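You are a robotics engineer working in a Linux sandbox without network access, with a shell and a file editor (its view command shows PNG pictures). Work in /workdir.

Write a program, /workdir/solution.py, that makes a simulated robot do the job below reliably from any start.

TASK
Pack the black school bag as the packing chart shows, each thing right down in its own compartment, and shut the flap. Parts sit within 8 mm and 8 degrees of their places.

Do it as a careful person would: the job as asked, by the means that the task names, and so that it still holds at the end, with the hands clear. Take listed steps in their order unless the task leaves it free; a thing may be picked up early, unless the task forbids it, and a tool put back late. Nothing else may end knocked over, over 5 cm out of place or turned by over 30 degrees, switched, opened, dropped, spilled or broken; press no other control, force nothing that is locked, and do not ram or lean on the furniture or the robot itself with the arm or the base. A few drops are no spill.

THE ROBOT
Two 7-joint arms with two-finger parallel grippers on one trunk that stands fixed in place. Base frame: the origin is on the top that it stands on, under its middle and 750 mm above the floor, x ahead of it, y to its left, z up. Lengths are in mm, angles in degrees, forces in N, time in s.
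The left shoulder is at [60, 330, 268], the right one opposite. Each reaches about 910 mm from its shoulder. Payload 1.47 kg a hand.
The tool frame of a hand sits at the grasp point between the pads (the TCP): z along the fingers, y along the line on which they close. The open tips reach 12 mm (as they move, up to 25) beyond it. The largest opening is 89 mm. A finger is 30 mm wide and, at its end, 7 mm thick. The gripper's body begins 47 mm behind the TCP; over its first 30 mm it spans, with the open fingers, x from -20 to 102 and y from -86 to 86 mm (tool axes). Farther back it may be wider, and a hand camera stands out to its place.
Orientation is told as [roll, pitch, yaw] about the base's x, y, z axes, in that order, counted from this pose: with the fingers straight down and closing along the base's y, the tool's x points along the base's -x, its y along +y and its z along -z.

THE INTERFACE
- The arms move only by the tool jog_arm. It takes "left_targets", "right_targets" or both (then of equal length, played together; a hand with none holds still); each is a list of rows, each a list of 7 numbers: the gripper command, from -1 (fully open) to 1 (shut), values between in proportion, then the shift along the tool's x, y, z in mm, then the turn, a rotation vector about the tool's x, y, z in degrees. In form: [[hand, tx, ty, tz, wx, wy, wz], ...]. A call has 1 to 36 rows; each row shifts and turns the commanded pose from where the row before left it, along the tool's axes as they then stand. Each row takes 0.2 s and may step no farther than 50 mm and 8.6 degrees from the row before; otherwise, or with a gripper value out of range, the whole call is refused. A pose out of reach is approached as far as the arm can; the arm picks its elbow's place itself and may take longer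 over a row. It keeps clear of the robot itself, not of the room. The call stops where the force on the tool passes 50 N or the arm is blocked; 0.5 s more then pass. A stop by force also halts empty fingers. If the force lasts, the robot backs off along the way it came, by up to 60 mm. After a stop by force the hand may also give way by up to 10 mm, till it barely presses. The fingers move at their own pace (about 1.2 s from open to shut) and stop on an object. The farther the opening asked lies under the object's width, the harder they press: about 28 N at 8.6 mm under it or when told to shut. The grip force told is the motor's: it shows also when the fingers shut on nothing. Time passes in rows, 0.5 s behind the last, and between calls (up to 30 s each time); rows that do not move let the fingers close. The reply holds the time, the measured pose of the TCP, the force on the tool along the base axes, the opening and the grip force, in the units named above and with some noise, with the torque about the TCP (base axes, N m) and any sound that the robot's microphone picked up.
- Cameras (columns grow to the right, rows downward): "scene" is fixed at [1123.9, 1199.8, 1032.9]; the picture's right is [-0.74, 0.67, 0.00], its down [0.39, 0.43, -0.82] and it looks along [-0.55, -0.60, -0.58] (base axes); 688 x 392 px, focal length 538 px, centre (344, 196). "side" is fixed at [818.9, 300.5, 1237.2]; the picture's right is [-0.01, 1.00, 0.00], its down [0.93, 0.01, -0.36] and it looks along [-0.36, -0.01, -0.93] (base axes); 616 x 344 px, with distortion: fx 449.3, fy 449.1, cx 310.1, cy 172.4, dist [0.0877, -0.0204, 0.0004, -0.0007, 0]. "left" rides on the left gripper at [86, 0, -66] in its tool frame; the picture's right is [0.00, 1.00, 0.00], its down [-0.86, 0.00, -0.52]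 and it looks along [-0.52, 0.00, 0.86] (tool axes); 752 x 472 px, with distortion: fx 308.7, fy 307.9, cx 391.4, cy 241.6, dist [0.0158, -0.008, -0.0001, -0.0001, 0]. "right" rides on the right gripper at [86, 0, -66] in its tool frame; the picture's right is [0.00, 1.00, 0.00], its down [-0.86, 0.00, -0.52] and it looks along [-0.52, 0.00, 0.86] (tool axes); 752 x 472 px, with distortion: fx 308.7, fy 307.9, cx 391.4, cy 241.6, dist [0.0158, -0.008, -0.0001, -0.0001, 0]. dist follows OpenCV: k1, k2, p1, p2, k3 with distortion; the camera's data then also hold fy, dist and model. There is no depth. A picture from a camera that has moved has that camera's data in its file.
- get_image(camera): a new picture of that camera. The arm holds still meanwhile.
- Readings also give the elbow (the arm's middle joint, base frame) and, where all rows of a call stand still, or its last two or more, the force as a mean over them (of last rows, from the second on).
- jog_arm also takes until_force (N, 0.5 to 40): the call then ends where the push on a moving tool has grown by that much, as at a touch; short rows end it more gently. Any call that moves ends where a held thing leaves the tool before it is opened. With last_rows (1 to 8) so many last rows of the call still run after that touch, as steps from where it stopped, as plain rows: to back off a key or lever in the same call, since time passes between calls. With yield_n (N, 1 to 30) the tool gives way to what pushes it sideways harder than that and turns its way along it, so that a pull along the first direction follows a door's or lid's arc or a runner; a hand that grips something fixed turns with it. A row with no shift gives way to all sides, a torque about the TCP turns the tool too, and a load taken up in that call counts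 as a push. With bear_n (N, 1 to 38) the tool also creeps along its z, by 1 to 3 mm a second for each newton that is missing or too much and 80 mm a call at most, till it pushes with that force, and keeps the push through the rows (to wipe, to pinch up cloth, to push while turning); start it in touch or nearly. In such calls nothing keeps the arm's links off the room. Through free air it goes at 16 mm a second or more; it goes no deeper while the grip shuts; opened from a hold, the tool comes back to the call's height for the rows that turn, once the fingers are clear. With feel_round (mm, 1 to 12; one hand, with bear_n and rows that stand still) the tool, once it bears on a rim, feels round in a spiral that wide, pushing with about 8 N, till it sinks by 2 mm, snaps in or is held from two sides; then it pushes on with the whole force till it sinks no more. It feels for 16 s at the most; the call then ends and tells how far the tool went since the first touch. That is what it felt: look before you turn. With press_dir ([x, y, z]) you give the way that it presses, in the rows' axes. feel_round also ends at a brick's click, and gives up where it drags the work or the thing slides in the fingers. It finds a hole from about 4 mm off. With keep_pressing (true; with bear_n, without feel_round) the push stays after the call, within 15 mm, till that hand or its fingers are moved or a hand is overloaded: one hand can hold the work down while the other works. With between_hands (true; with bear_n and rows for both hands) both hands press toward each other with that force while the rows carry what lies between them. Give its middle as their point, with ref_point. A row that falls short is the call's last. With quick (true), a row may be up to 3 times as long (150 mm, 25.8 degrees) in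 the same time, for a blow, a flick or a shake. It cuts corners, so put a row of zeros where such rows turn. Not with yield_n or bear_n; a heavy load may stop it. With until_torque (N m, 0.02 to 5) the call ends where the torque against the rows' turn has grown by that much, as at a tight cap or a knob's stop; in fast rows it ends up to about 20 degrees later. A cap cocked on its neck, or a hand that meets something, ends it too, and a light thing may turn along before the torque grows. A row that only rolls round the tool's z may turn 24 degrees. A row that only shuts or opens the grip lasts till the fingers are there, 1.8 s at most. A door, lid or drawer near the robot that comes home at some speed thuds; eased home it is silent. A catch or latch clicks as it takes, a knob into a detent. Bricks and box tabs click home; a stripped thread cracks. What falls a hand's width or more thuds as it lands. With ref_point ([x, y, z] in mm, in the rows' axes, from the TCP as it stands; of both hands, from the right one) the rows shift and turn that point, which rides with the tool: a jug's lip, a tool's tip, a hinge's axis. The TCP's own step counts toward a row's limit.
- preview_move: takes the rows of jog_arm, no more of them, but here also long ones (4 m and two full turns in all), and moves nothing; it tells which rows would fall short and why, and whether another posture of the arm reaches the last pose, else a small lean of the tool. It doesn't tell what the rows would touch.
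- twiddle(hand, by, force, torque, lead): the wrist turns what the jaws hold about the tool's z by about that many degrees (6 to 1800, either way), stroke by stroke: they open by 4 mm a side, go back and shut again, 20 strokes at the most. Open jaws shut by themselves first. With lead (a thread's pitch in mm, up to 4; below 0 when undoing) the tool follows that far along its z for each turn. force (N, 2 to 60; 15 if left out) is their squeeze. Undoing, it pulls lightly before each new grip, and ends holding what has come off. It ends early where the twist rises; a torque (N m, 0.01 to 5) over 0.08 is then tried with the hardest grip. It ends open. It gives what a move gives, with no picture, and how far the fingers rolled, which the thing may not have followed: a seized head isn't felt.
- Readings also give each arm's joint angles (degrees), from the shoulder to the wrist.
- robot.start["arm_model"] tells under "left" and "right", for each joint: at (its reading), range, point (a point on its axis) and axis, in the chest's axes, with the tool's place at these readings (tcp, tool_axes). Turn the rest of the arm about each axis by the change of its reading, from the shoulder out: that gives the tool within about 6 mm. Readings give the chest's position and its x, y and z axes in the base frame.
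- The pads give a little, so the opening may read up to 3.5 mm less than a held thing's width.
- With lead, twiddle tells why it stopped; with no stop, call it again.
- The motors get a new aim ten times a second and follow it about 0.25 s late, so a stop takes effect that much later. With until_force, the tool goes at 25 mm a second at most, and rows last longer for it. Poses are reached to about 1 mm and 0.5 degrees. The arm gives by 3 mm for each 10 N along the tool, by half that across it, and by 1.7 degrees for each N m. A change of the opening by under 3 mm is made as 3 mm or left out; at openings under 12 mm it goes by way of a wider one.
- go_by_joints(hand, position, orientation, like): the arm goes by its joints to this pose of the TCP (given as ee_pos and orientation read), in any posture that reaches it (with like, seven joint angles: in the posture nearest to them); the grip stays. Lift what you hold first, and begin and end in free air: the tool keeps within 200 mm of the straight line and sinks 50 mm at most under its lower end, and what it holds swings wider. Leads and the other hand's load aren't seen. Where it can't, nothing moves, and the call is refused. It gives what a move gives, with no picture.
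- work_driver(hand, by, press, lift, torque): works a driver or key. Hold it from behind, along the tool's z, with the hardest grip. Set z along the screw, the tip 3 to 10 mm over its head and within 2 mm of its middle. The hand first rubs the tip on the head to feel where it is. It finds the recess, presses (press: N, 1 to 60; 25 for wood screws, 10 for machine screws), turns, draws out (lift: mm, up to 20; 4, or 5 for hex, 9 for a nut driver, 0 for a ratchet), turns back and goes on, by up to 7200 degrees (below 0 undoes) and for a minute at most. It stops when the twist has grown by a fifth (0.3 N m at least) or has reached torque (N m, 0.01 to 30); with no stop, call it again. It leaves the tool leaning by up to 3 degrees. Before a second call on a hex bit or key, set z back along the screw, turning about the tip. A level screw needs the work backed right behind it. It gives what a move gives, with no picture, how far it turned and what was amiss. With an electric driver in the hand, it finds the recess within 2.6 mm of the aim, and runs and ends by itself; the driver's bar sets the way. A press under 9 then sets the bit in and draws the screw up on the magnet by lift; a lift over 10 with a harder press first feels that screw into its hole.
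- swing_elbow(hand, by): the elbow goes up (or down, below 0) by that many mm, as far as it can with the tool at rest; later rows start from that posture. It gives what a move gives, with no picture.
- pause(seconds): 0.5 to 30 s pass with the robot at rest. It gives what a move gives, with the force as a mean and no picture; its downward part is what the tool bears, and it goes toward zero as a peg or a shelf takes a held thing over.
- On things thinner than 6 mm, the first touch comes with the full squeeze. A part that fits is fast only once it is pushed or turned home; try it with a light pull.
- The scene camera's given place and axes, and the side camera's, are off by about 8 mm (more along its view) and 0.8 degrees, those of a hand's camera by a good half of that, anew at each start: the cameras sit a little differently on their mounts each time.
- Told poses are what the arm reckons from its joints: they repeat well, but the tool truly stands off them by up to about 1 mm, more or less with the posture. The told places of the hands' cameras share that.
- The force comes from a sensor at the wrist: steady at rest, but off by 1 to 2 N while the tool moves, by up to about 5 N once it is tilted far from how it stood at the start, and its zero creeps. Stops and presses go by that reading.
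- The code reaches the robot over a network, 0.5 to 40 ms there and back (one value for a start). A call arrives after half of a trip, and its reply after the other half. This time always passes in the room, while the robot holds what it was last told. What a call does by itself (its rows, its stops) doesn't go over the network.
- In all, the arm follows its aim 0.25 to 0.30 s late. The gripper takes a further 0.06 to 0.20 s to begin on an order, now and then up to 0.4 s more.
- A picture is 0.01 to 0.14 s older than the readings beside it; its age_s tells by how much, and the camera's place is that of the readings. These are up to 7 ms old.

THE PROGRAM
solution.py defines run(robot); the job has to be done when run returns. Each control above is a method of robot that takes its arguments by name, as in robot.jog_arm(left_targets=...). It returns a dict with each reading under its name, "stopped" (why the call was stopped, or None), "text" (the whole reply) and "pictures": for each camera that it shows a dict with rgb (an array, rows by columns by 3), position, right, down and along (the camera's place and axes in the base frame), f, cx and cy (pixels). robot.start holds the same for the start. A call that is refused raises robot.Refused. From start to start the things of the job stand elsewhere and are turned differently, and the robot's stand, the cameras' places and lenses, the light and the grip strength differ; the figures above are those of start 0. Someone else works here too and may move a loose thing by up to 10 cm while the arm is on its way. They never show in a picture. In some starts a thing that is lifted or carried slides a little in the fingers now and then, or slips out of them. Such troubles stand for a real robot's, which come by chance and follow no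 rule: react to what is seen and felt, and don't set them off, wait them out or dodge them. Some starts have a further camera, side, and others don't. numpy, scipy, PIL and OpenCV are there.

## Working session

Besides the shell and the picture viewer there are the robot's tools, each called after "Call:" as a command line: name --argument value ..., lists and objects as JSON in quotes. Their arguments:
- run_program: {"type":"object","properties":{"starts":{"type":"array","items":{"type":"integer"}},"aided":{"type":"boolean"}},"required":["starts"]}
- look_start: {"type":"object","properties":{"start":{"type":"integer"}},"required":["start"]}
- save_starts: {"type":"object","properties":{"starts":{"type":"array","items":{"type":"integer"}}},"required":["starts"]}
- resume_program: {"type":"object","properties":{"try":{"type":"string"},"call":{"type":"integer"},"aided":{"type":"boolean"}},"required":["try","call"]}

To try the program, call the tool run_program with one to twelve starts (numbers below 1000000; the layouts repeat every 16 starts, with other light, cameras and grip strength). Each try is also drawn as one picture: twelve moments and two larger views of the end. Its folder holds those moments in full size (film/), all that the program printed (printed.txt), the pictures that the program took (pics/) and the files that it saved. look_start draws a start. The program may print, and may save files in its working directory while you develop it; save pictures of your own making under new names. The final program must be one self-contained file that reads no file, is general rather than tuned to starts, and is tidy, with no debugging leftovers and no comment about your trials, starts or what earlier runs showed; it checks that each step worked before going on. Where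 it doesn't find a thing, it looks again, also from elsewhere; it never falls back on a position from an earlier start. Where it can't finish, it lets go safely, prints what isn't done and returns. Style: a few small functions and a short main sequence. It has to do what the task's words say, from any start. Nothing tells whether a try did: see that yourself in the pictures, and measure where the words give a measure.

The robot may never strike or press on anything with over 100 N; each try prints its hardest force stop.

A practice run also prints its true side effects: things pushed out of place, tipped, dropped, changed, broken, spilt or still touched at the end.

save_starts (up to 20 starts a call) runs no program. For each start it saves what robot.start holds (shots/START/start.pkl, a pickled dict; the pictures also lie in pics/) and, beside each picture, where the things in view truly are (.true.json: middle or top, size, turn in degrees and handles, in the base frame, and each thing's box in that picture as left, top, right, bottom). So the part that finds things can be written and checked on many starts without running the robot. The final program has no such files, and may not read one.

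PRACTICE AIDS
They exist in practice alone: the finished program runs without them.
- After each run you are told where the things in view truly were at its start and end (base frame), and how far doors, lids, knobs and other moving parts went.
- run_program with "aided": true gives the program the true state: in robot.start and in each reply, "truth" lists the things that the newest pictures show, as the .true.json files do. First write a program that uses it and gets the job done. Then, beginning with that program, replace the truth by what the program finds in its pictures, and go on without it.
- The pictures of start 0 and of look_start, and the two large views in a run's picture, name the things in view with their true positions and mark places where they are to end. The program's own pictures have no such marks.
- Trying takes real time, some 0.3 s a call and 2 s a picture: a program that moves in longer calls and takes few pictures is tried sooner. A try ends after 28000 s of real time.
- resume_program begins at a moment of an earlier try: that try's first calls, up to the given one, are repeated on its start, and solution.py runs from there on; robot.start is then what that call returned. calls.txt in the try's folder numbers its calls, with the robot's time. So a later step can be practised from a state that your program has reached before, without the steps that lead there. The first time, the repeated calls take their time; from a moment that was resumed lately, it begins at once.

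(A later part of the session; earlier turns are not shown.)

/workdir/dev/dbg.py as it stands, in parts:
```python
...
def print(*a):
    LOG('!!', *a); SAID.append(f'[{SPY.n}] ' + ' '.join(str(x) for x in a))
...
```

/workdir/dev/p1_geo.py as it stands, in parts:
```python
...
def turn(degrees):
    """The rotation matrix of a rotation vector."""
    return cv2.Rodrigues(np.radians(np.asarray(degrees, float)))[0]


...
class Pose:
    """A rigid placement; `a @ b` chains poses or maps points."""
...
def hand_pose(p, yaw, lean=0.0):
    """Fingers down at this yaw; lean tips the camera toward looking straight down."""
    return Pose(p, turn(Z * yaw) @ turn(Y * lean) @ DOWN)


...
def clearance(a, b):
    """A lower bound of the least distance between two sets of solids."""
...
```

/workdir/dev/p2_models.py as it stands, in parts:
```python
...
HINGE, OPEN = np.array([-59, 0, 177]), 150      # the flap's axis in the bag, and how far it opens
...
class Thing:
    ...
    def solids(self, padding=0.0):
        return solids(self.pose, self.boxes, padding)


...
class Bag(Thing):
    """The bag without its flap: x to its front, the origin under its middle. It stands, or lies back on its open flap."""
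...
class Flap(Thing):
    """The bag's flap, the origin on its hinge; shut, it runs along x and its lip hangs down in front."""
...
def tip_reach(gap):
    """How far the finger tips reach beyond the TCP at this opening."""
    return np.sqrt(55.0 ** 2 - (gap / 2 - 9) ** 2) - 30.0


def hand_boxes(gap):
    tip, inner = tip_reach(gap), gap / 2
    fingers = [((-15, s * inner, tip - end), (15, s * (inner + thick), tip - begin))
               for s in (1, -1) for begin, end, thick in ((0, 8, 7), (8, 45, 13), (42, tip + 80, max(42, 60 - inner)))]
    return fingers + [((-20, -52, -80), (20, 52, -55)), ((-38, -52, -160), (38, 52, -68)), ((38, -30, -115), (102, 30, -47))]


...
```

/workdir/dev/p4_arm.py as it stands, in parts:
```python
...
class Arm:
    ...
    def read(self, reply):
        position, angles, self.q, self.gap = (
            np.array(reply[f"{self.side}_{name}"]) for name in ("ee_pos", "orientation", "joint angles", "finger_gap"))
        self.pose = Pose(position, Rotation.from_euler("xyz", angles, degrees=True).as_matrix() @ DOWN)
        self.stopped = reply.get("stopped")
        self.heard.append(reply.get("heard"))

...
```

```bash
cd /workdir && cat dev/p3_vision.py dev/p4_arm.py
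```

```text
# ---------------------------------------------------------------- fitting models to pictures

POSTURE_SLACK = give(0.3, 0.3, 0.3, 0.07, 0.07, 0.07)


class Mount:
    """How a camera sits off its told place, and how sure that is."""

    def __init__(self):
        self.step = np.zeros(6)
        self.information = give(6, 6, 6, 0.6, 0.6, 0.6)


class View:
    """A picture with its camera, and the parts of the robot that may hide things in it."""

    def __init__(self, picture, mount, blockers):
        axes = np.array([picture["right"], picture["down"], picture["along"]]).T
        self.told = Pose(picture["position"], Rotation.from_matrix(axes).as_matrix())
        self.mount, self.slack, self.blockers = mount, np.zeros(6), blockers
        self.focus = np.array([picture["f"], picture.get("fy", picture["f"])])
        self.centre = np.array([picture["cx"], picture["cy"]]) - 0.5
        self.bend = picture.get("dist", [0, 0])[:2]
        self.rgb = picture["rgb"].astype(np.float32)
        tone = cv2.GaussianBlur(100 * (self.rgb / np.percentile(self.rgb, 80)) ** np.float32(0.7), (0, 0), 0.6).astype(np.float32)
        colour = np.log(cv2.GaussianBlur(self.rgb, (0, 0), 0.7) + 6) @ np.float32([[1, 0, 1 / 3], [-1, -1, 1 / 3], [0, 1, 1 / 3]])
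        self.colour = colour - np.median(colour[colour[..., 2] > np.median(colour[..., 2])], 0)
        self.slopes = [cv2.Sobel(tone, cv2.CV_32F, *way, scale=1 / 8) for way in ((1, 0), (0, 1))]

    @property
    def pose(self):
        return self.told.nudged(self.mount.step + self.slack)

    def pixels(self, local):
        """Where points of the camera's frame show, and which of them are in the picture."""
        flat = local[..., :2] / np.maximum(local[..., 2:], 1)
        r2 = np.minimum((flat ** 2).sum(-1, keepdims=True), 3)
        at = flat * (1 + self.bend[0] * r2 + self.bend[1] * r2 ** 2) * self.focus + self.centre
        return at, (local[..., 2] > 25) & (at > 3).all(-1) & (at < np.array(self.rgb.shape[1::-1]) - 4).all(-1)


def likeness(colour, palette):
    """How well each of these colours suits one of the palette, from 0 to 1."""
    spreads = np.outer(0.035 + 0.2 * norm(palette[:, :2], axis=1), (1, 1, 0)) + (0, 0, 0.45)
    return np.exp(-0.5 * np.min([(((colour - c) / s) ** 2).sum(-1) for c, s in zip(palette, spreads)], 0)).astype(np.float32)


def sample(image, at):
    at = at.astype(np.float32)
    return cv2.remap(image, at[..., 0], at[..., 1], cv2.INTER_LINEAR, borderMode=cv2.BORDER_REPLICATE)


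class Outline:
    """The visible edge samples of a thing in one view, and the contrast found across each."""

    def __init__(self, view, thing, others, reach):
        point, along, face, other, (rounding, shade) = (*np.split(thing.edges[:, :12], 4, 1), thing.edges[:, 12:].T)
        camera = view.pose
        relative = camera.inv() @ thing.pose
        sight = unit(relative.inv().p - point)
        facing, other_facing = (face * sight).sum(1), (other * sight).sum(1)
        crease = (facing > 0) & (other_facing > 0)
        out = unit(face * abs(other_facing)[:, None] + other * abs(facing)[:, None])
        point = point + out * rounding[:, None]
        local = relative @ point
        at, seen = view.pixels(local)
        seen &= (facing * other_facing < 0) | crease & (rounding == 0) & ((np.minimum(facing, other_facing) > 0.06) | (shade > 0))
        blockers = np.vstack([view.blockers, solids(thing.pose, thing.core)]
                             + [o.solids(1.0) for o in others if o is not thing and o.pose is not None])
        seen[seen] = ~hidden(camera.p, thing.pose @ point[seen], blockers)
        local, point, at, shade = local[seen], point[seen], at[seen], shade[seen]
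        plane = np.cross(local, along[seen] @ relative.R.T)
        outward = np.where(facing[seen, None] > 0, other[seen], out[seen]) @ relative.R.T
        plane *= np.sign((plane * outward).sum(1, keepdims=True)) / (norm(plane[:, :2], axis=1, keepdims=True) + 1e-9)
        pull = plane * view.focus[0] / local[:, 2:]
        self.by_camera = -np.c_[pull, np.radians(np.cross(local, pull))]
        self.by_thing = np.c_[pull, np.radians(np.cross(local - relative.p, pull))] @ twice(camera.R).T
        self.view, self.thing, self.at, self.across, self.index = view, thing, at, plane[:, :2], np.flatnonzero(seen)
        self.local, self.inner = local, crease[seen] | (shade > 0)
        self.offsets = np.arange(-reach, reach + 0.1, 0.5)
        self.contrast = self.favour = np.zeros((0, len(self.offsets)))
        if len(at):
            line = at[:, None] + self.offsets[:, None] * self.across[:, None]
            self.contrast = self.profiles(line, shade)
            within, beyond = (likeness(sample(view.colour, line + k * self.across[:, None]), thing.colours) for k in (-2, 2))
            self.favour = np.where(self.inner[:, None], 1, (1 + within - beyond) / 2)

    def profiles(self, line, shade):
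        aside = self.across[:, None, ::-1] * (1.7, -1.7)
        slope = sum(sample(image, line + k * aside) * self.across[:, axis, None, None]
                    for axis, image in enumerate(self.view.slopes) for k in (-1, 0, 1)) / 3
        return np.where(shade[:, None] == 0, norm(slope, axis=2) / 3 ** 0.5, -shade[:, None] * slope.mean(2)).clip(0)

    def peaks(self):
        """How surely each place across each sample is the crest of an edge, from 0 to 1."""
        c = self.contrast
        crest = np.pad((c[:, 1:-1] > c[:, :-2]) & (c[:, 1:-1] >= c[:, 2:]), ((0, 0), (1, 1)))
        return crest * c ** 2 / (c ** 2 + 1.2 ** 2)

    def misses(self, spread):
        """For each sample the way to its likeliest edge, in pixels, and the trust in that."""
        peaks, rows = self.peaks(), np.arange(len(self.at))
        best = (peaks * self.favour * self.contrast ** 0.5 * np.exp(-0.5 * (self.offsets / spread) ** 2)).argmax(1).clip(1, len(self.offsets) - 2)
        before, top, after = (self.contrast[rows, best + k] for k in (-1, 0, 1))
        fine = (0.5 * (after - before) / np.maximum(2 * top - before - after, 1e-6)).clip(-0.5, 0.5)
        return self.offsets[best] + 0.5 * fine, peaks[rows, best]

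    def borne_out(self):
        """How many samples meet an edge, with none of the thing's colours past it where the model has ended."""
        if not len(self.at):
            return 0.0
        view, (miss, trust) = self.view, self.misses(1.0)
        past = self.local + np.pad(self.across, ((0, 0), (0, 1))) * 5 * self.local[:, 2:] / view.focus[0]
        ended = ~self.inner & ~hidden(view.pose.p, view.pose @ (3 * past), self.thing.solids())
        spill = ended * likeness(sample(view.colour, view.pixels(past)[0][None])[0], self.thing.colours)
        return (trust * (abs(miss) < 1.0) * (1 - spill)).sum()

    def votes(self, shifts, spread):
        """How well the edges are met when the samples shift as given, one column for each trial."""
        peaks = self.peaks() * self.favour
        table = np.zeros_like(peaks, np.float32)
        for k in range(-int(4 * spread), int(4 * spread) + 1):
            table = np.maximum(table, np.roll(peaks, k, 1) * np.exp(-0.125 * (k / spread) ** 2))
        table[:, [0, -1]] = 0
        column = (2 * shifts + (table.shape[1] / 2)).astype(np.int32).clip(0, table.shape[1] - 1)
        return np.take_along_axis(table, column, 1).sum(0)


def sweep(views, thing, others, steps, axes=np.eye(3), spread=1.5):
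    """Move the thing by the one of these small steps, along these axes, that meets the most edges."""
    total, steps = np.zeros(len(steps)), (steps @ twice(axes).T).astype(np.float32)
    for view in views:
        outline = Outline(view, thing, others, 40)
        total += outline.votes(outline.by_thing.astype(np.float32) @ steps.T, spread)
    thing.pose = thing.pose.moved(steps[((total + 1) * (1 - 0.004 * norm(steps, axis=1))).argmax()])


def line_up(view, thing, others):
    """Find roughly how far an uncalibrated camera is off, by the edges of one thing."""
    steps = grid((30, 2.5), (30, 2.5), (16, 4), 0, 0, (3, 1))
    outline = Outline(view, thing, others, 40)
    view.slack = view.slack + steps[outline.votes(outline.by_camera.astype(np.float32) @ steps.T, 1.5).argmax()]


def fit(views, freedoms, others, spreads=(3, 2, 1.5, 1, 1), calibrate=False):
    """Adjust the poses of things, given with their freedom, and the cameras till the edges agree."""
    things, mounts = list(freedoms), list({view.mount: 0 for view in views})
    slot = {key: np.arange(6) + 6 * i for i, key in enumerate(things + views + mounts)}
    begun = {thing: thing.pose for thing in things} | {mount: mount.step for mount in mounts}
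    prior = np.zeros((6 * len(slot),) * 2)
    for key, at in slot.items():
        prior[np.ix_(at, at)] = key.information if key in mounts else freedoms.get(key, POSTURE_SLACK)
    for spread in spreads:
        outlines = [Outline(view, thing, others, 2 * spread + 1) for view in views for thing in things]
        miss, trust = map(np.concatenate, zip(*[outline.misses(spread) for outline in outlines]))
        J, row = np.zeros((len(miss), len(prior))), 0
        for outline in outlines:
            block, row = J[row:row + len(outline.at)], row + len(outline.at)
            block[:, slot[outline.thing]] = outline.by_thing
            block[:, slot[outline.view]] = block[:, slot[outline.view.mount]] = outline.by_camera
        state = np.concatenate([twice(begun[thing].R) @ begun[thing].step_to(thing.pose) for thing in things] + [view.slack for view in views]
                               + [mount.step - begun[mount] for mount in mounts])
        step = np.zeros(len(prior))
        for _ in range(4):
            weight = 0.5 * trust / (1 + ((miss - J @ step) / (0.6 * spread)) ** 2) ** 2
            information = prior + J.T @ (J * weight[:, None])
            step = np.linalg.solve(information, J.T @ (weight * miss) - prior @ state)
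        for thing in things:
            thing.pose = thing.pose.moved(step[slot[thing]])
        for view in views:
            view.slack = view.slack + step[slot[view]]
        for mount in mounts:
            mount.step = mount.step + step[slot[mount]]
    for mount in mounts:
        if calibrate:
            mount.information = np.linalg.inv(np.linalg.inv(information)[np.ix_(slot[mount], slot[mount])])
        else:
            for view in views:
                view.slack = view.slack + (mount.step - begun[mount]) * (view.mount is mount)
            mount.step = begun[mount]


def support(views, thing, others):
    """The share of the thing's visible edges that the pictures bear out."""
    outlines = [Outline(view, thing, others, 3) for view in views]
    return sum(outline.borne_out() for outline in outlines) / (sum(len(outline.at) for outline in outlines) + 10)


def follow(views, thing, others, steps, freedom, axes=np.eye(3)):
    """Fit the thing where it is thought to be, or one of these steps away if that is clearly better; gives the support."""
    expected, results = thing.pose, []
    for handicap in (0, 0.1):
        thing.pose = expected
        if handicap:
            sweep(views, thing, others, steps, axes)
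        fit(views, {thing: freedom}, others)
        results.append((support(views, thing, others) - handicap, thing.pose))
    thing.pose = max(results, key=lambda result: result[0])[1]
    return support(views, thing, others)


def coverage(views, maps, spots, points, weights):
    """How well the pictures show a thing's colours at these points round each spot."""
    shown = [view.pixels(view.pose.inv() @ (spots[:, None] + points)) for view in views]
    return np.mean([np.where(seen, sample(likely, at), 0.2) @ weights for likely, (at, seen) in zip(maps, shown)], 0).clip(0)


def guesses(views, maps, thing, rest):
    """The best places on the desk, by colour, for the thing when it rests that way."""
    spots = grid((160, 5), (560, 5), 0) + (390, 200, rest.p[2])
    widened = [cv2.dilate(likely, np.ones((31, 31))) for likely in maps]
    spots = spots[coverage(views, widened, spots, Z * thing.marks(rest.R)[0][:, 2].mean(), [1]) > 0.5]
    if not len(spots):
        return
    turns = [turn(Z * yaw) @ rest.R for yaw in range(-88, 90, 4)]
    scores = np.array([coverage(views, maps, spots, *thing.marks(R)) for R in turns])
    while scores.max() > 0.35:
        way, spot = np.unravel_index(scores.argmax(), scores.shape)
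        yield Pose(spots[spot], turns[way])
        scores[:, norm(spots - spots[spot], axis=1) < 25] = 0


def recognise(views, thing, others):
    """Search the pictures for the thing by its colours and edges, where no other is; tells whether it was found."""
    known, maps = thing.pose, [likeness(view.colour, thing.telling) for view in views]
    taken = np.vstack([ROOM] + [other.solids() for other in others if other.pose and other is not thing])

    def overlap(pose):
        return -clearance(solids(pose, thing.boxes), taken)
    candidates = [(1.0, known)] * bool(known)
    for rest, handicap, count in zip(thing.rests, (0.9, 0.9, 0.7), (3, 2, 1)):
        free = (pose for pose in guesses(views, maps, thing, rest) if overlap(pose) < 12)
        candidates += [(handicap, pose) for pose in islice(free, count)]
    best, merit = None, 0.3
    for handicap, thing.pose in candidates:
        sweep(views, thing, others, grid((24, 3), (24, 3), 0, 0, 0, (9, 1.5)), spread=2.5)
        sweep(views, thing, others, grid((6, 1.5), (6, 1.5), 0, 0, 0, (3, 1)))
        fit(views, {thing: thing.freedom}, others)
        colours = coverage(views, maps, thing.pose.p[None], *thing.marks(thing.pose.R))[0]
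        score = handicap * support(views, thing, others) * min(1, colours) ** 0.5
        if score > merit and overlap(thing.pose) < 4:
            best, merit = thing.pose, score
    thing.pose, thing.merit = best or known, merit
    return best is not None

# ---------------------------------------------------------------- the arms

CAMERA = Pose((86, 0, -66), turn(Y * -31.0) @ turn(Z * 90.0))      # in the tool's frame


def viewpoint(target, azimuth, elevation, distance):
    """The hand pose whose camera sees the target from that side, clear of the fingers."""
    eye = target + distance * turn(Z * azimuth) @ turn(-Y * elevation) @ X
    hand = hand_pose((0, 0, 0), azimuth + 180, elevation - 70)
    return hand.shifted(eye - hand @ CAMERA.p)


class Arm:
    """One arm: its readings, a model of its joints, and its moves."""

    def __init__(self, robot, side):
        self.robot, self.side, self.mount = robot, side, Mount()
        model = robot.start["arm_model"][side]
        chest = Pose(robot.start["chest position"], np.array(robot.start["chest axes"]).T)
        self.q0, self.limits = np.array(model["at"]), np.array(model["range"]) + (5, -5)
        self.limits[3] = 25, 166
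        self.points, self.axes = chest @ model["point"], unit(np.array(model["axis"]) @ chest.R.T)
        self.sense = np.sign(self.axes[0, 2])
        self.heard = []
        self.read(robot.start)
        self.tool0 = self.aim = self.pose
        self.command, self.post, self.load = -1.0, None, None

    def read(self, reply):
        position, angles, self.q, self.gap = (
            np.array(reply[f"{self.side}_{name}"]) for name in ("ee_pos", "orientation", "joint angles", "finger_gap"))
        self.pose = Pose(position, Rotation.from_euler("xyz", angles, degrees=True).as_matrix() @ DOWN)
        self.stopped = reply.get("stopped")
        self.heard.append(reply.get("heard"))

    def chain(self, q):
        """The tool's pose and the joints' points and axes at these joint angles."""
        turns = Rotation.from_rotvec(self.axes * (q - self.q0)[:, None], degrees=True).as_matrix()
        R, p, points, axes = np.eye(3), np.zeros(3), [], []
        for point, axis, rotation in zip(self.points, self.axes, turns):
            points.append(R @ point + p)
            axes.append(R @ axis)
            R = R @ rotation
            p = points[-1] - R @ point
        return Pose(p, R) @ self.tool0, np.array(points), np.array(axes)

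    def links(self, q):
        """Balls that fill the arm from its shoulder to its wrist."""
        _, points, axes = self.chain(q)
        shoulder, elbow, wrist, flange = points[[0, 3, 4, 6]]
        bulge, up = self.sense * axes[1:3]
        upper = ((85, 0, 55), (40, 0, 55), (85, 40, 55), (80, 78, 62), (45, 115, 58), (0, 55, 54), (0, 110, 54), (0, 160, 58),
                 (0, 215, 52), (0, 260, 48))
        centres = [shoulder + b * bulge + u * up for b, u, _ in upper]
        centres += [elbow + side * axes[3] for side in (-60, 0, 60)] + list(np.linspace(elbow, wrist, 7)[1:])
        centres += [wrist + side * axes[5] for side in (-45, 45)] + list(np.linspace(wrist, flange, 3)[1:])
        return balls(centres, [ball[2] for ball in upper] + [48] * (len(centres) - len(upper)))

    def hand(self):
        return solids(self.pose, hand_boxes(self.gap))

    def swept(self, pose):
        """The open hand at this pose, and a ball round it that is sure to contain what it holds."""
        return np.vstack([solids(pose, hand_boxes(FULL_GAP)), balls([pose.p], [norm(self.load.size) - 25 if self.load else 0])])

    def solve(self, q, pose, rounds, free=np.ones(7)):
        """Joint angles near q that reach the pose, changed by least squares as the arm itself does; else None."""
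        for _ in range(rounds):
            tool, points, axes = self.chain(q)
            miss = np.r_[pose.p - tool.p, 4 * np.degrees(cv2.Rodrigues(pose.R @ tool.R.T)[0][:, 0])]
            if norm(miss) < 1:
                return q
            J = np.r_[np.radians(np.cross(axes, tool.p - points).T), 4 * axes.T] * free
            step = J.T @ np.linalg.solve(J @ J.T + 0.02 * np.eye(6), miss)
            q = np.clip(q + step * min(1, 25 / abs(step).max()), *self.limits.T)
        return None

    def bearing(self, p):
        return np.degrees(np.arctan2(*(p - self.points[0])[1::-1]))

    def split(self, pose):
        """An orientation as a lean off the vertical and a wrist roll that is 0 in the middle of its range."""
        axis = np.cross(-Z, pose.R[:, 2])
        lean = unit(axis) * np.degrees(np.arctan2(norm(axis), -pose.R[2, 2]))
        return lean, wrap(Pose(R=turn(-lean) @ pose.R).yaw - self.bearing(pose.p) - 180)

    def postures(self, pose):
        """Elbow-up postures that reach the pose, for a range of angles of the first joint."""
        straight = self.sense * self.bearing(pose.p - 247 * pose.R[:, 2])
        for twist in (0, 25, -25, 50, 38, 12, 62, 75, -50, 100):
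            first = np.array([straight + twist, -10, -twist, 110, 0, 80, -self.sense * self.split(pose)[1]])
            q = self.solve(first, pose, 25, np.arange(7) > 0)
            if q is not None:
                yield q

    def path(self, start, goals, step=35.0, spin=7.0):
        """Poses along straight lines through the goals, the wrist rolling the way that its range allows."""
        poses = []
        for a, b in zip([start, *goals], goals):
            (lean_a, roll_a), (lean_b, roll_b) = self.split(a), self.split(b)
            if a.near(b, np.inf, 30):
                roll_b = roll_a + wrap(roll_b - roll_a)
            begin, end = np.r_[a.p, lean_a, roll_a + self.bearing(a.p)], np.r_[b.p, lean_b, roll_b + self.bearing(b.p)]
            count = int(max(norm((end - begin)[:3]) / step, norm((end - begin)[3:]) / spin)) + 1
            poses += [Pose(v[:3], turn(v[3:6]) @ turn(Z * (v[6] + 180)) @ DOWN) for v in np.linspace(begin, end, count + 1)[1:]]
        return poses

    def room(self, q, obstacles):
        """The room round the links; the shoulder, which is always near the flap, needs less of it."""
        links = self.links(q)
        return min(4 * clearance(links[:8], obstacles), clearance(links[8:], obstacles))

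    def room_along(self, q, poses, obstacles):
        """The least room that the links have on the way through these poses; negative if it is out of reach."""
        room = 60.0
        for pose in poses:
            q = self.solve(q, pose, 6)
            if q is None or room < 0:
                return -100.0
            room = min(room, self.room(q, obstacles), 5 + 2 * abs(q[:, None] - self.limits).min())
        return room

    def room_swinging(self, start, end, obstacles):
        """The least room that the arm and the hand have between two postures; a tight start is allowed for."""
        between = np.linspace(start, end, 2 + int(abs(end - start).max() / 8))
        rooms = [min(self.room(q, obstacles), clearance(self.swept(self.chain(q)[0]), obstacles)) for q in between]
        return min(rooms[-1], min(rooms) + max(0, 6 - rooms[0]))

    def lifted(self, q):
        """A posture like q with the hand held high, as a way round what stands on the desk."""
        pose = self.chain(q)[0]
        high = self.solve(q, pose.at_height(max(480, pose.p[2])), 25)
        return q if high is None else high

    def rows(self, poses):
        return [[self.command] + a.step_to(b).tolist() for a, b in zip([self.aim] + poses, poses)]

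    def settle(self, reply, goal):
        self.read(reply)
        reached = not self.stopped and self.pose.near(goal, 6, 3)
        self.aim = goal if reached else self.pose
        return reached

    def move(self, *goals, step=35.0, spin=7.0, **options):
        """Go straight through the goals; tells whether the last one was reached."""
        poses = self.path(self.aim, goals, step, spin)
        for i in range(0, len(poses), 36):
            part = poses[i:i + 36]
            if not self.settle(self.robot.jog_arm(**{f"{self.side}_targets": self.rows(part)}, **options), part[-1]):
                return False
        return True

    def feel(self, goal, step=5.0, force=5.0):
        """Go slowly to the goal; tells whether it was reached without a touch."""
        return self.move(goal, step=step, spin=2.0, until_force=force)

    def swing(self, pose, q, split=True):
        """Go by the joints, through free air, to this pose and posture; in two halves if it is refused whole."""
        angles = Rotation.from_matrix(pose.R @ DOWN).as_euler("xyz", degrees=True)
        try:
            reply = self.robot.go_by_joints(hand=self.side, position=pose.p.tolist(), orientation=angles.tolist(), like=q.tolist())
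        except self.robot.Refused:
            half = (self.q + q) / 2
            return split and self.swing(self.chain(half)[0], half, False) and self.swing(pose, q, False)
        return self.settle(reply, pose)

    def rise(self, height):
        self.move(self.aim.at_height(max(height, self.aim.p[2])))

    def open_to(self, gap):
        self.command = float(np.clip(1 - 2 * gap / FULL_GAP, -1, 1))
        self.read(self.robot.jog_arm(**{f"{self.side}_targets": [[self.command, 0, 0, 0, 0, 0, 0]]}))
```

```bash
cd /workdir && cat dev/dbg.py; cat lg.sh; cat dall.sh
```

```text
import pickle, time, inspect, builtins
np.set_printoptions(precision=1, suppress=True, linewidth=250)
DEBUG = False
LINES, RECS, SAID = [], [], []
NAMES = {'pencil tin': 'small pencil tin', 'teal flask': 'small teal flask', 'document case': 'frosted document case'}
def LOG(*a): LINES.append(' '.join(str(x) for x in a))
def print(*a):
    LOG('!!', *a); SAID.append(f'[{SPY.n}] ' + ' '.join(str(x) for x in a))
def show(p): return p and f"{p.p} {turn_of(p.R)}"
class Spy:
    def __init__(s, r): s.r, s.start, s.Refused, s.truth, s.n, s.seen = r, r.start, r.Refused, {t['name']: t for t in r.start.get('truth', [])}, 0, []
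    def __getattr__(s, name):
        def f(**kw):
            try: rep = getattr(s.r, name)(**kw)
            except s.Refused as e:
                LOG('  REFUSED', name, str(e)[:200]); raise
            s.n += 1
            s.seen = rep.get('truth', [])
            for t in s.seen:
                o = s.truth.get(t['name']); s.truth[t['name']] = t
                if o and (np.linalg.norm(np.subtract(o['centre'], t['centre'])) > 2 or abs(o.get('yaw', 0) - t.get('yaw', 0)) > 2):
                    LOG('     T', t['name'], '->', t['centre'], t.get('yaw'), t.get('tilt'), t.get('now', ''))
            if name != 'get_image' and 'time' in rep:
                s.time = rep['time']
                sides = [h for h in ('left', 'right') if h + '_targets' in kw or kw.get('hand') == h]
                extra = [str(rep['stopped'])[:90]] if rep.get('stopped') else []
                extra += [l[:120] for l in rep['text'].split('\n') if not l.startswith(('hardest', 'left_', 'right_', 'chest', 'time', 'left j', 'right j', 'stop'))]
                if 'leant' in rep['text']: SAID.append(f'[{s.n}] ' + str([l for l in extra if 'leant' in l]))
                LOG(f'  [{s.n}] {rep["time"]} {name[:4]}', *[f'{h[0].upper()} {rep[h + "_ee_pos"]} {rep[h + "_orientation"]} F{rep[h + "_contact_force"]} gap {rep[h + "_finger_gap"]} q{[round(a) for a in rep[h + "_joint angles"]]}' for h in sides], extra or '')
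            return rep
        return f
def ERR(t):
    x = SPY.truth.get(NAMES.get(t.name, t.name))
    if not (x and t.pose): return ''
    c = t.pose @ (0, 0, 87) if t.name == 'school bag' else t.pose.p
    return f"err {c - x['centre']} yaw {x['yaw']} tilt {x['tilt']}"
def wrapf(owner, name, after):
    g = globals(); old = g[name] if owner is None else getattr(owner, name)
    def f(*a, **k):
        r = old(*a, **k); after(r, *a); return r
    f.__name__ = name
    g.__setitem__(name, f) if owner is None else setattr(owner, name, f)
def _rec(v, scene, arm):
    st = [f.function for f in inspect.stack(0)[1:12] if f.function not in ('f', '<listcomp>')]
    RECS.append(dict(call=SPY.n, side=arm.side, stack=st, blockers=v.blockers, told=(v.told.p, v.told.R), tool=(arm.pose.p, arm.pose.R), gap=arm.gap,
        poses={t.name: (t.pose.p, t.pose.R) for t in scene.things if t.pose}, truth=SPY.seen, mount=arm.mount))
    v.n = SPY.n
wrapf(Scene, 'picture', _rec)
def sups(V, t, o): return [f'{v.n}:{support([v], t, o):.2f}' for v in V]
wrapf(None, 'recognise', lambda r, V, t, o: LOG('recognise', t.name, r, round(t.merit, 2), show(t.pose), sups(V, t, o) if t.pose else '', ERR(t)))
wrapf(None, 'follow', lambda r, V, t, o, *a: LOG('follow', inspect.stack(0)[2].function, t.name, round(r, 2), show(t.pose), sups(V, t, o), ERR(t)))
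wrapf(None, 'calibrate', lambda r, s: LOG('calibrated', round(SUP[0], 2), show(s.bag.pose), ERR(s.bag), s.left.mount.step, s.right.mount.step))
wrapf(None, 'lower', lambda r, s, h, a: (LOG('lower', h.item.name, r, s.place(h.item).step_to(h.item.pose), ERR(h.item)), r or SAID.append(f'[{SPY.n}] blocked {h.item.name}')))
wrapf(None, 'seated', lambda r, s, a, t: LOG('seated', t.name, r, s.place(t).step_to(t.pose), ERR(t)))
wrapf(None, 'flap_is_open', lambda r, s: LOG('flap open', r, COV[0].round(2).tolist(), SPY.truth.get('school bag flap', {}).get('now')))
SUP, COV = [0], [0]
wrapf(None, 'coverage', lambda r, *a: COV.__setitem__(0, r))
wrapf(None, 'support', lambda r, *a: SUP.__setitem__(0, r))
_regard = Hold.regard
def regard(h, **k):
    before = h.item.pose; _regard(h, **k); LOG('regard', h.item.name, 'slide', before.step_to(h.item.pose), ERR(h.item), 'bag', ERR(h.scene.bag))
Hold.regard = regard
_run = run
def run(robot):
    global SPY
    SPY = Spy(robot); LINES.clear(); RECS.clear(); SAID.clear(); t0 = time.process_time()
    try: _run(SPY)
    finally:
        for r in RECS: r['mount'] = (r['mount'].step, r['mount'].information)
        pickle.dump(RECS, open('recs.pkl', 'wb')); open('log.txt', 'w').write('\n'.join(LINES) + '\n')
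        builtins.print(' | '.join(SAID)[-700:], f'cpu {time.process_time() - t0:.0f}')
#!/bin/sh
# lg.sh run from to [width]
python - "$@" <<'PY'
import sys,re
run,a,b=sys.argv[1],int(sys.argv[2]),int(sys.argv[3]); w=int(sys.argv[4]) if len(sys.argv)>4 else 170; n=0
for l in open(f'/workdir/runs/{run}/log.txt'):
    m=re.match(r'  \[(\d+)\]',l)
    if m: n=int(m.group(1))
    if a<=n<=b: print(re.sub(r'\s+',' ',re.sub(r'(?<=\d)\.\d(?=[,\]])','',l) if m else l).replace(', ',',')[:w])
PY
export OMP_NUM_THREADS=1
timeout 560 python dry.py 0 1 3 4 5 6 7 8 > /tmp/dA.txt 2>&1 &
timeout 560 python dry.py 9 10 11 12 13 14 15 > /tmp/dB.txt 2>&1; wait
cat /tmp/dA.txt /tmp/dB.txt | tr '\n' ' ' | sed 's/start/\n/g; s/array//g; s/  */ /g' | tr -d "'" | cut -c1-230
```

Call:
run_program --starts '[0,4,5,9]' --aided true

```text
start 0: the program ran to its end; ended at 505 s after 310 calls; force stops 0; side effects: none; picture: runs/015_start0/film.png
truly, at the start (base frame, mm): school bag middle [340.0, 228.0, 87.0], turned 89.0 degrees; frosted document case middle [277.0, -102.0, 89.0], turned 91.0 degrees; white magazine middle [325.0, -101.0, 86.0], turned 91.0 degrees; beige reading book middle [373.0, -100.0, 83.0], turned 91.0 degrees; green exercise book middle [421.0, -99.0, 80.0], turned 91.0 degrees; red dictionary middle [336.0, 499.0, 54.0], turned 91.0 degrees; small pencil tin middle [469.0, -98.0, 88.0], turned 91.0 degrees; small teal flask middle [270.0, 571.0, 82.0], turned 91.0 degrees; flowered pencil case middle [416.0, 509.0, 20.0], turned -179.0 degrees; school bag flap middle [202.0, 229.0, 240.0], turned to 150.0 degrees (shut 0.0, open 150.0); school things tray middle [351.0, 514.0, 6.0], turned 91.0 degrees; book rack middle [373.0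, -100.0, 28.0], turned 91.0 degrees
truly, at the end (base frame, mm): school bag middle [340.0, 228.0, 87.0], turned 89.0 degrees; frosted document case middle [296.0, 198.0, 87.0], turned 89.0 degrees; white magazine middle [317.0, 197.0, 84.0], turned 89.0 degrees; beige reading book middle [340.0, 197.0, 81.0], turned 89.0 degrees; green exercise book middle [362.0, 197.0, 78.0], turned 89.0 degrees; red dictionary middle [396.0, 149.0, 90.0], turned 89.0 degrees; small pencil tin middle [398.0, 271.0, 86.0], turned 89.0 degrees; small teal flask middle [316.0, 347.0, 84.0], turned 151.0 degrees; flowered pencil case middle [373.0, 346.0, 85.0], turned 89.0 degrees; school bag flap middle [202.0, 230.0, 240.0], turned to 150.0 degrees (shut 0.0, open 150.0); book rack middle [373.0, -100.0, 28.0], turned 91.0 degrees; school things tray middle [351.0, 514.0, 6.0], turned 91.0 degrees
truly, parts that move: school bag flap turns from 0 (shut) to 150 (open) degrees: 150 at the start, 137.3 to 150 on the way, 150 at the end
[294] shut_flap: the flap is not shut | [302] shut_flap: the flap is not shut | [310] shut_flap: the flap is not shut | [310] Not done: the flap is not shut. cpu 89

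start 4: the program ran to its end; ended at 510 s after 311 calls; force stops 0; side effects: none; picture: runs/015_start4/film.png
truly, at the start (base frame, mm): school bag middle [306.0, 202.0, 87.0], turned 78.0 degrees; frosted document case middle [274.0, -124.0, 89.0], turned 85.0 degrees; white magazine middle [322.0, -128.0, 86.0], turned 85.0 degrees; beige reading book middle [370.0, -132.0, 83.0], turned 85.0 degrees; green exercise book middle [418.0, -136.0, 80.0], turned 85.0 degrees; red dictionary middle [360.0, 500.0, 54.0], turned 90.0 degrees; small pencil tin middle [465.0, -139.0, 88.0], turned 85.0 degrees; small teal flask middle [295.0, 573.0, 82.0], turned 90.0 degrees; flowered pencil case middle [440.0, 509.0, 20.0], turned 180.0 degrees; school bag flap middle [171.0, 231.0, 240.0], turned to 150.0 degrees (shut 0.0, open 150.0); book rack middle [370.0, -132.0, 28.0], turned 85.0 degrees
truly, at the end (base frame, mm): school bag middle [306.0, 202.0, 87.0], turned 78.0 degrees; frosted document case middle [256.0, 179.0, 87.0], turned 78.0 degrees; white magazine middle [277.0, 173.0, 84.0], turned 78.0 degrees; beige reading book middle [300.0, 168.0, 81.0], turned 78.0 degrees; green exercise book middle [323.0, 166.0, 78.0], turned 78.0 degrees; red dictionary middle [345.0, 115.0, 90.0], turned 78.0 degrees; small pencil tin middle [372.0, 232.0, 86.0], turned 79.0 degrees; small teal flask middle [306.0, 322.0, 84.0], turned 161.0 degrees; flowered pencil case middle [360.0, 312.0, 85.0], turned 76.0 degrees; school bag flap middle [171.0, 231.0, 240.0], turned to 150.0 degrees (shut 0.0, open 150.0); book rack middle [370.0, -132.0, 28.0], turned 85.0 degrees; school things tray middle [375.0, 515.0, 6.0], turned 90.0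 degrees
truly, parts that move: school bag flap turns from 0 (shut) to 150 (open) degrees: 150 at the start, 126.4 to 150 on the way, 150 at the end
[295] shut_flap: the flap is not shut | [303] shut_flap: the flap is not shut | [311] shut_flap: the flap is not shut | [311] Not done: the flap is not shut. cpu 82

start 5: the program ran to its end; ended at 508 s after 314 calls; force stops 0; side effects: none; picture: runs/015_start5/film.png
truly, at the start (base frame, mm): school bag middle [338.0, 192.0, 87.0], turned 102.0 degrees; frosted document case middle [283.0, -139.0, 89.0], turned 89.0 degrees; white magazine middle [331.0, -139.0, 86.0], turned 89.0 degrees; beige reading book middle [379.0, -139.0, 83.0], turned 89.0 degrees; green exercise book middle [427.0, -140.0, 80.0], turned 89.0 degrees; red dictionary middle [359.0, 487.0, 54.0], turned 89.0 degrees; small pencil tin middle [475.0, -140.0, 88.0], turned 89.0 degrees; small teal flask middle [295.0, 562.0, 82.0], turned 89.0 degrees; flowered pencil case middle [439.0, 495.0, 20.0], turned 179.0 degrees; school bag flap middle [203.0, 164.0, 240.0], turned to 150.0 degrees (shut 0.0, open 150.0); school things tray middle [374.0, 502.0, 6.0], turned 89.0 degrees; book rack middle [379.0, -139.0, 28.0], turned 89.0 degrees
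truly, at the end (base frame, mm): school bag middle [337.0, 185.0, 87.0], turned 105.0 degrees; frosted document case middle [303.0, 141.0, 87.0], turned 105.0 degrees; white magazine middle [324.0, 149.0, 84.0], turned 105.0 degrees; beige reading book middle [344.0, 154.0, 81.0], turned 105.0 degrees; green exercise book middle [368.0, 160.0, 78.0], turned 105.0 degrees; red dictionary middle [412.0, 125.0, 90.0], turned 106.0 degrees; small pencil tin middle [381.0, 241.0, 86.0], turned 105.0 degrees; small teal flask middle [281.0, 296.0, 84.0], turned 166.0 degrees; flowered pencil case middle [336.0, 309.0, 85.0], turned 105.0 degrees; school bag flap middle [376.0, 195.0, 162.0], turned to -0.0 degrees (shut 0.0, open 150.0); book rack middle [379.0, -139.0, 28.0], turned 89.0 degrees; school things tray middle [374.0, 502.0, 6.0], turned 89.0 degrees
truly, parts that move: school bag flap turns from 0 (shut) to 150 (open) degrees: 150 at the start, -0 to 150 on the way, -0 at the end
ng, up to 6 N'] | [113] ['the left upper arm leant on something, up to 10 N'] | [114] ['the left upper arm leant on something, up to 7 N'] | [117] ['the left upper arm leant on something, up to 8 N'] | [118] ['the left upper arm leant on something, up to 8 N'] | [119] ['the left upper arm leant on something, up to 7 N'] | [120] ['the left upper arm leant on something, up to 7 N'] | [123] ['the left upper arm leant on something, up to 8 N'] | [125] ['the left upper arm leant on something, up to 6 N'] | [135] ['the left upper arm leant on something, up to 9 N'] | [138] ['the left upper arm leant on something, up to 7 N'] | [285] blocked document case | [290] blocked document case | [314] Done. cpu 75

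start 9: the program ran to its end; ended at 564 s after 338 calls; force stops 0; side effects: none; picture: runs/015_start9/film.png
truly, at the start (base frame, mm): school bag middle [332.0, 223.0, 87.0], turned 84.0 degrees; frosted document case middle [284.0, -132.0, 89.0], turned 99.0 degrees; white magazine middle [332.0, -125.0, 86.0], turned 99.0 degrees; beige reading book middle [379.0, -118.0, 83.0], turned 99.0 degrees; green exercise book middle [427.0, -111.0, 80.0], turned 99.0 degrees; red dictionary middle [350.0, 507.0, 54.0], turned 88.0 degrees; small pencil tin middle [474.0, -103.0, 88.0], turned 99.0 degrees; small teal flask middle [287.0, 582.0, 82.0], turned 88.0 degrees; flowered pencil case middle [430.0, 513.0, 20.0], turned 178.0 degrees; school things tray middle [365.0, 521.0, 6.0], turned 88.0 degrees; book rack middle [379.0, -118.0, 28.0], turned 99.0 degrees; school bag flap middle [194.0, 237.0, 240.0], turned to 150.0 degrees (shut 0.0, open 150.0)
truly, at the end (base frame, mm): school bag middle [333.0, 223.0, 87.0], turned 85.0 degrees; frosted document case middle [287.0, 196.0, 87.0], turned 85.0 degrees; white magazine middle [308.0, 193.0, 84.0], turned 84.0 degrees; beige reading book middle [331.0, 191.0, 81.0], turned 85.0 degrees; green exercise book middle [353.0, 189.0, 78.0], turned 85.0 degrees; red dictionary middle [381.0, 142.0, 90.0], turned 85.0 degrees; small pencil tin middle [394.0, 260.0, 86.0], turned 86.0 degrees; small teal flask middle [320.0, 346.0, 84.0], turned 166.0 degrees; flowered pencil case middle [375.0, 340.0, 85.0], turned 85.0 degrees; school bag flap middle [195.0, 236.0, 240.0], turned to 150.0 degrees (shut 0.0, open 150.0); book rack middle [379.0, -118.0, 28.0], turned 99.0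 degrees; school things tray middle [365.0, 521.0, 6.0], turned 88.0 degrees
truly, parts that move: school bag flap turns from 0 (shut) to 150 (open) degrees: 150 at the start, 135.1 to 150 on the way, 150 at the end
[163] blocked pencil tin | [173] blocked pencil tin | [182] blocked pencil tin | [322] shut_flap: the flap is not shut | [330] shut_flap: the flap is not shut | [338] shut_flap: the flap is not shut | [338] Not done: the flap is not shut. cpu 99
```

```bash
cd /workdir && ./lg.sh 015_start0 286 296 200; echo; ./lg.sh 015_start4 288 296 200; echo; ./lg.sh 015_start5 304 314 200
```

```text
 [288] 469.4 jog_ R [295,191,328] [0,-13,89] F[0,0,-0] gap 88.8 q[-52,-36,91,91,47,80,128] 
 [289] 474.1 go_b R [208,33,324] [-0,-27,88] F[-0,-0,-0] gap 88.8 q[56,-37,5,142,20,50,143] 
 [290] 475.4 jog_ R [208,34,204] [-0,-27,88] F[-0,0,-0] gap 88.8 q[61,-29,4,157,28,28,135] 
 T school bag flap -> [215.0,229.0,254.0] None None 139.1 
 [291] 479.4 jog_ R [234,64,230] [1,-27,88] F[0,-2,-1] gap 88.8 q[59,-22,4,147,26,33,134] ['stopped in row 13 (right hand): the force on the tool changed by as much as was asked; the'] 
 T school bag flap -> [202.0,229.0,240.0] None None 150.0 
 [292] 480.7 jog_ R [233,29,230] [1,-27,88] F[-0,-0,-0] gap 88.8 q[57,-29,2,152,26,36,132] 
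 [293] 482.1 jog_ R [232,29,349] [1,-27,88] F[-0,-0,-0] gap 88.8 q[54,-34,3,136,20,56,139] 
flap open True [0.86] 150.0 
!! shut_flap: the flap is not shut 
flap open True [0.85] 150.0 
 [296] 483.2 jog_ R [233,30,350] [1,-27,88] F[-0,-0,-0] gap 88.8 q[54,-34,2,136,20,56,139] 

 [288] 473.9 go_b R [253,173,479] [-0,-14,78] F[0,0,0] gap 88.8 q[-56,-16,109,70,20,91,159] 
 [289] 476.7 go_b R [134,35,479] [0,-28,78] F[0,0,0] gap 88.8 q[47,-40,17,118,19,74,164] 
 [290] 478.0 go_b R [135,35,328] [0,-28,78] F[0,0,0] gap 88.8 q[51,-46,21,146,25,52,160] 
 [291] 479.4 jog_ R [134,35,208] [0,-28,78] F[0,0,0] gap 88.8 q[55,-39,27,162,34,29,156] 
 T school bag flap -> [201.0,224.0,266.0] None None 127.0 
 [292] 484.3 jog_ R [186,60,252] [0,-28,79] F[-0,-1,1] gap 88.8 q[48,-33,22,151,30,35,150] ['stopped in row 15 (right hand): the force on the tool changed by as much as was asked; the'] 
 T school bag flap -> [171.0,231.0,240.0] None None 150.0 
 [293] 485.6 jog_ R [179,26,251] [-0,-28,78] F[0,0,0] gap 88.8 q[49,-41,20,156,30,38,150] 
 [294] 486.8 jog_ R [179,26,350] [-0,-28,78] F[-0,-0,0] gap 88.8 q[46,-44,17,142,24,56,153] 
flap open True [0.83] 150.0 
!! shut_flap: the flap is not shut 
flap open True [0.88] 150.0 

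 [304] 488.2 jog_ R [298,141,330] [0,-0,-75] F[0,-0,0] gap 88.8 q[103,14,-46,87,9,83,-48] 
follow track_bag school bag 0.48 [333.9 186.4 -0. ] [-0. -0. 15.1] ['305:0.63','306:0.34'] err [-3.1 1.5 -0. ] yaw 105.0 tilt 0 
follow seated document case 0.87 [303.9 142.1 85.8] [ 0. 0.2 14.7] ['305:0.87','306:0.81'] err [ 0.9 1.1 -1.2] yaw 105.0 tilt 0 
seated document case True [ 3.5 -2.2 -1.3 0.1 0.2 -0.3] err [ 0.9 1.1 -1.2] yaw 105.0 tilt 0 
flap open True [0.87] 150.0 
 [308] 490.0 jog_ R [298,141,330] [0,-0,-75] F[0,0,-0] gap 88.8 q[103,14,-46,87,9,83,-48] 
 [309] 495.0 go_b R [266,-38,321] [-0,-39,105] F[-0,1,-2] gap 88.8 q[-18,-49,34,141,63,92,76] 
 [310] 496.4 jog_ R [266,-38,201] [-0,-39,105] F[-0,1,-1] gap 88.8 q[-17,-44,46,154,73,78,64] 
 T school bag flap -> [373.0,194.0,208.0] None None 26.3 
 [311] 504.6 jog_ R [378,27,208] [0,-39,105] F[-0,-1,-3] gap 88.5 q[-41,-14,72,131,63,60,69] 
 T school bag flap -> [376.0,195.0,162.0] None None -0.0 
 [312] 506.0 jog_ R [387,-6,208] [-0,-39,105] F[-0,1,-2] gap 88.8 q[-41,-15,67,133,62,64,66] ['heard: click'] 
 [313] 507.6 jog_ R [387,-5,349] [-0,-39,105] F[-0,1,-2] gap 88.8 q[-37,-25,52,118,59,85,78] 
flap open False [0.15] -0.0 
!! Done. 
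```

```bash
cd /workdir && grep -n '\[291\]' runs/015_start0/log.txt | cut -c1-400; ls runs/015_start0 runs/015_start0/film; sed -n 286,296p runs/015_start0/calls.txt | cut -c1-330; cat cg.py | head -50
```

```text
387:  [291] 479.4 jog_ R [234.5, 64.9, 230.6] [1.0, -27.3, 88.9] F[0.4, -2.2, -1.6] gap 88.8 q[59, -22, 4, 147, 26, 33, 134] ['stopped in row 13 (right hand): the force on the tool changed by as much as was asked; the']
runs/015_start0:
calls.txt
film
film.png
log.txt
pics
printed.txt
recs.pkl
solution.py

runs/015_start0/film:
00_0s.png
01_31s.png
02_53s.png
03_81s.png
04_104s.png
05_133s.png
06_165s.png
07_216s.png
08_273s.png
09_341s.png
10_402s.png
11_505s.png
286 468.0 s get_image
287 468.4 s get_image
288 469.4 s jog_arm
289 474.1 s go_by_joints
290 475.4 s jog_arm
291 479.4 s jog_arm
292 480.7 s jog_arm
293 482.1 s jog_arm
294 482.1 s get_image
295 482.3 s get_image
296 483.2 s jog_arm
exec(open('/workdir/vt.py').read())
bag=Bag(); bag.pose=Pose(); flap=Flap(bag)
def hand(a,L,r,d,dz): return hand_pose(HINGE+turn(-Y*a)@(r,-155+d,0)+Z*dz,90,-L)@Pose((15,0,-tip_reach(89)))
def cl(h,a):
    flap.angle=a; return clearance(solids(h,hand_boxes(89)),flap.solids())
def free(h,a):
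    lo=hi=a
    if cl(h,a)<=0: return 'X'
    while lo>-1 and cl(h,lo)>0: lo-=2
    while hi<175 and cl(h,hi)>0: hi+=2
    return f'{lo}-{hi}'
for L,r,d,dz in product((27,33,45),(75,85),(7,11,15),(-3,)):
    h=hand(150,L,r,d,dz)
    print(L,r,d,dz,h.p,'entry %.1f'%cl(h,150),'bag %.0f'%min(clearance(solids(hand(a,L,r,d,dz),hand_boxes(89)),bag.solids()) for a in range(150,24,-25)),[free(hand(a,L,r,d,dz),a) for a in range(150,24,-25)])
```

```bash
cd /workdir && cat dev/base.py | cut -c1-200; cat dev/e6.py; cat mont.py
```

```text
import numpy as np, cv2, pickle, time
from scipy.spatial.transform import Rotation as Rot
R0 = np.diag([-1., 1., -1.])
def rpy(r, p, y): return Rot.from_euler('xyz', [r, p, y], degrees=True).as_matrix() @ R0
def Rz(a): return Rot.from_euler('z', a, degrees=True).as_matrix()
class H:
    def __init__(s, robot, side):
        s.r, s.side, s.g = robot, side, -1.
        s.upd(robot.start)
    def upd(s, rep):
        s.rep = rep
        s.p = np.array(rep[s.side + '_ee_pos']); s.R = rpy(*rep[s.side + '_orientation'])
        s.q = np.array(rep[s.side + '_joint angles']); s.F = np.array(rep[s.side + '_contact_force'])
        s.gap = rep[s.side + '_finger_gap']
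    def rows(s, way, step=40, turn=8):
        p, R = s.p, s.R; out = []
        for w in way:
            p1, R1 = np.array(w[0], float), w[1]
            rv = Rot.from_matrix(R.T @ R1).as_rotvec()
            n = max(1, int(np.ceil(max(np.linalg.norm(p1 - p) / step, np.degrees(np.linalg.norm(rv)) / turn))))
            Rs = Rot.from_rotvec(rv / n).as_matrix(); d = (p1 - p) / n
            for i in range(n):
                out.append([s.g] + list(R.T @ d) + list(np.degrees(rv / n))); R = R @ Rs
            p, R = p1, R1
        return [[float(x) for x in r] for r in out]
    def go(s, *way, step=40, turn=8, **kw):
        rows = s.rows(way, step, turn)
        for i in range(0, len(rows), 36):
            rep = s.r.jog_arm(**{s.side + '_targets': rows[i:i + 36]}, **kw); s.upd(rep)
            if rep['stopped']: print('STOP', rep['stopped']); break
        print(s.side, 't', rep['time'], 'p', s.p, 'err', np.round(s.p - way[-1][0], 1), round(np.degrees(Rot.from_matrix(s.R.T @ way[-1][1]).magnitude()), 2), 'q', s.q, 'F', s.F, 'gap', s.gap, list(re
        return rep
    def grip(s, gap):
        s.g = float(np.clip(1 - 2 * gap / 89, -1, 1))
        s.upd(s.r.jog_arm(**{s.side + '_targets': [[s.g, 0, 0, 0, 0, 0, 0]]}))
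        print('grip', gap, s.gap, s.rep[s.side + '_finger_force'], s.rep['time'])
N = [0]
def snap(robot, cam, tag=''):
    rep = robot.get_image(camera=cam)
    N[0] += 1
    pickle.dump(rep, open(f'snap_{N[0]:02d}_{cam}{tag}.pkl', 'wb'))
    return rep

def run(robot):
    global SPY
    SPY = Spy(robot); LINES.clear(); RECS.clear()
    sc = Scene(SPY)
    for arm in (sc.left, sc.right): arm.rise(420)
    try:
        for az in (-80, 80, 0): sc.look(sc.left, np.array([370, 200, 100]), az, 88, 440)
        sc.look(sc.right, np.array([350, 200, 100]), -90, 58, 470)
    finally:
        for r in RECS: r['mount'] = (r['mount'].step, r['mount'].information)
        pickle.dump(RECS, open('recs.pkl', 'wb')); open('log.txt', 'w').write('\n'.join(LINES) + '\n')
import sys,cv2,numpy as np
def mont(ims,out,cols=2,gam=1.0,scale=1.0,labels=None):
    L=[]
    for i,f in enumerate(ims):
        im=cv2.imread(f) if isinstance(f,str) else f
        im=(255*(im/255.)**gam).astype(np.uint8)
        if scale!=1: im=cv2.resize(im,None,fx=scale,fy=scale,interpolation=cv2.INTER_CUBIC if scale>1 else cv2.INTER_AREA)
        lab=labels[i] if labels else (f.split('/')[-1] if isinstance(f,str) else str(i))
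        cv2.putText(im,lab,(5,18),0,.55,(0,255,255),1,cv2.LINE_AA); L.append(im)
    h=max(i.shape[0] for i in L);w=max(i.shape[1] for i in L)
    rows=-(-len(L)//cols); M=np.zeros((rows*h,cols*w,3),np.uint8)
    for k,i in enumerate(L): M[k//cols*h:k//cols*h+i.shape[0],k%cols*w:k%cols*w+i.shape[1]]=i
    cv2.imwrite(out,M)
if __name__=='__main__':
    mont(sys.argv[5:],sys.argv[1],int(sys.argv[2]),float(sys.argv[3]),float(sys.argv[4]))
```

```bash
cd /workdir && ls runs/015_start0/pics | tail -8; cat > /tmp/c.py <<'E'
exec(open('/workdir/vt.py').read())
bag=Bag(); bag.pose=Pose(); flap=Flap(bag)
def hand(a,L,r,d=10,dz=-3): return hand_pose(HINGE+turn(-Y*a)@(r,-155+d,0)+Z*dz,90,-L)@Pose((15,0,-tip_reach(89)))
def cl(h,a):
    flap.angle=a; S=solids(h,hand_boxes(89)); F=flap.solids()
    return min((round(clearance(S[i:i+1],F[j:j+1]),1),i,j) for i in range(len(S)) for j in range(len(F)))
for a in (157,145,136,125,115,100):
  h=hand(a,28,80); print(a,h.p,[(b,cl(h,b)) for b in range(150,80,-8) if -5<cl(h,b)[0]<8])
E
python /tmp/c.py
```

```text
335_left.json
335_left.png
342_left.json
342_left.png
343_left.json
343_left.png
350_left.json
350_left.png
157 [-132.64 -163.88  208.82] [(150, (np.float64(3.4), 3, 0)), (142, (np.float64(-1.3), 3, 0)), (110, (np.float64(-2.0), 4, 0)), (102, (np.float64(4.2), 4, 0))]
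145 [-124.53 -163.88  223.45] [(150, (np.float64(0.0), 1, 0)), (142, (np.float64(7.3), 7, 1)), (134, (np.float64(7.3), 7, 1)), (126, (np.float64(3.4), 3, 0)), (118, (np.float64(-2.4), 3, 0)), (94, (np.float64(2.2), 4, 0))]
136 [-116.55 -163.88  233.13] [(142, (np.float64(2.8), 1, 0)), (134, (np.float64(7.3), 7, 1)), (126, (np.float64(7.3), 7, 1)), (118, (np.float64(7.3), 7, 0)), (110, (np.float64(2.4), 3, 0)), (102, (np.float64(-4.4), 3, 0)), (86, (np.float64(2.5), 4, 0))]
125 [-104.89 -163.88  243.09] [(150, (np.float64(-0.6), 0, 0)), (134, (np.float64(4.3), 1, 0)), (126, (np.float64(7.3), 7, 1)), (118, (np.float64(7.3), 7, 1)), (110, (np.float64(7.3), 7, 1)), (102, (np.float64(7.3), 7, 0)), (94, (np.float64(1.1), 3, 0))]
115 [ -92.81 -163.88  250.07] [(142, (np.float64(-3.2), 0, 0)), (134, (np.float64(-4.0), 1, 0)), (126, (np.float64(6.7), 1, 0)), (118, (np.float64(7.3), 7, 1)), (110, (np.float64(7.3), 7, 1)), (102, (np.float64(7.3), 7, 1)), (94, (np.float64(7.3), 7, 0)), (86, (np.float64(3.0), 4, 0))]
100 [ -72.89 -163.88  256.35] [(142, (np.float64(7.3), 7, 1)), (134, (np.float64(0.4), 0, 0)), (118, (np.float64(4.2), 1, 0)), (110, (np.float64(7.3), 7, 1)), (102, (np.float64(7.3), 7, 1))]
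```

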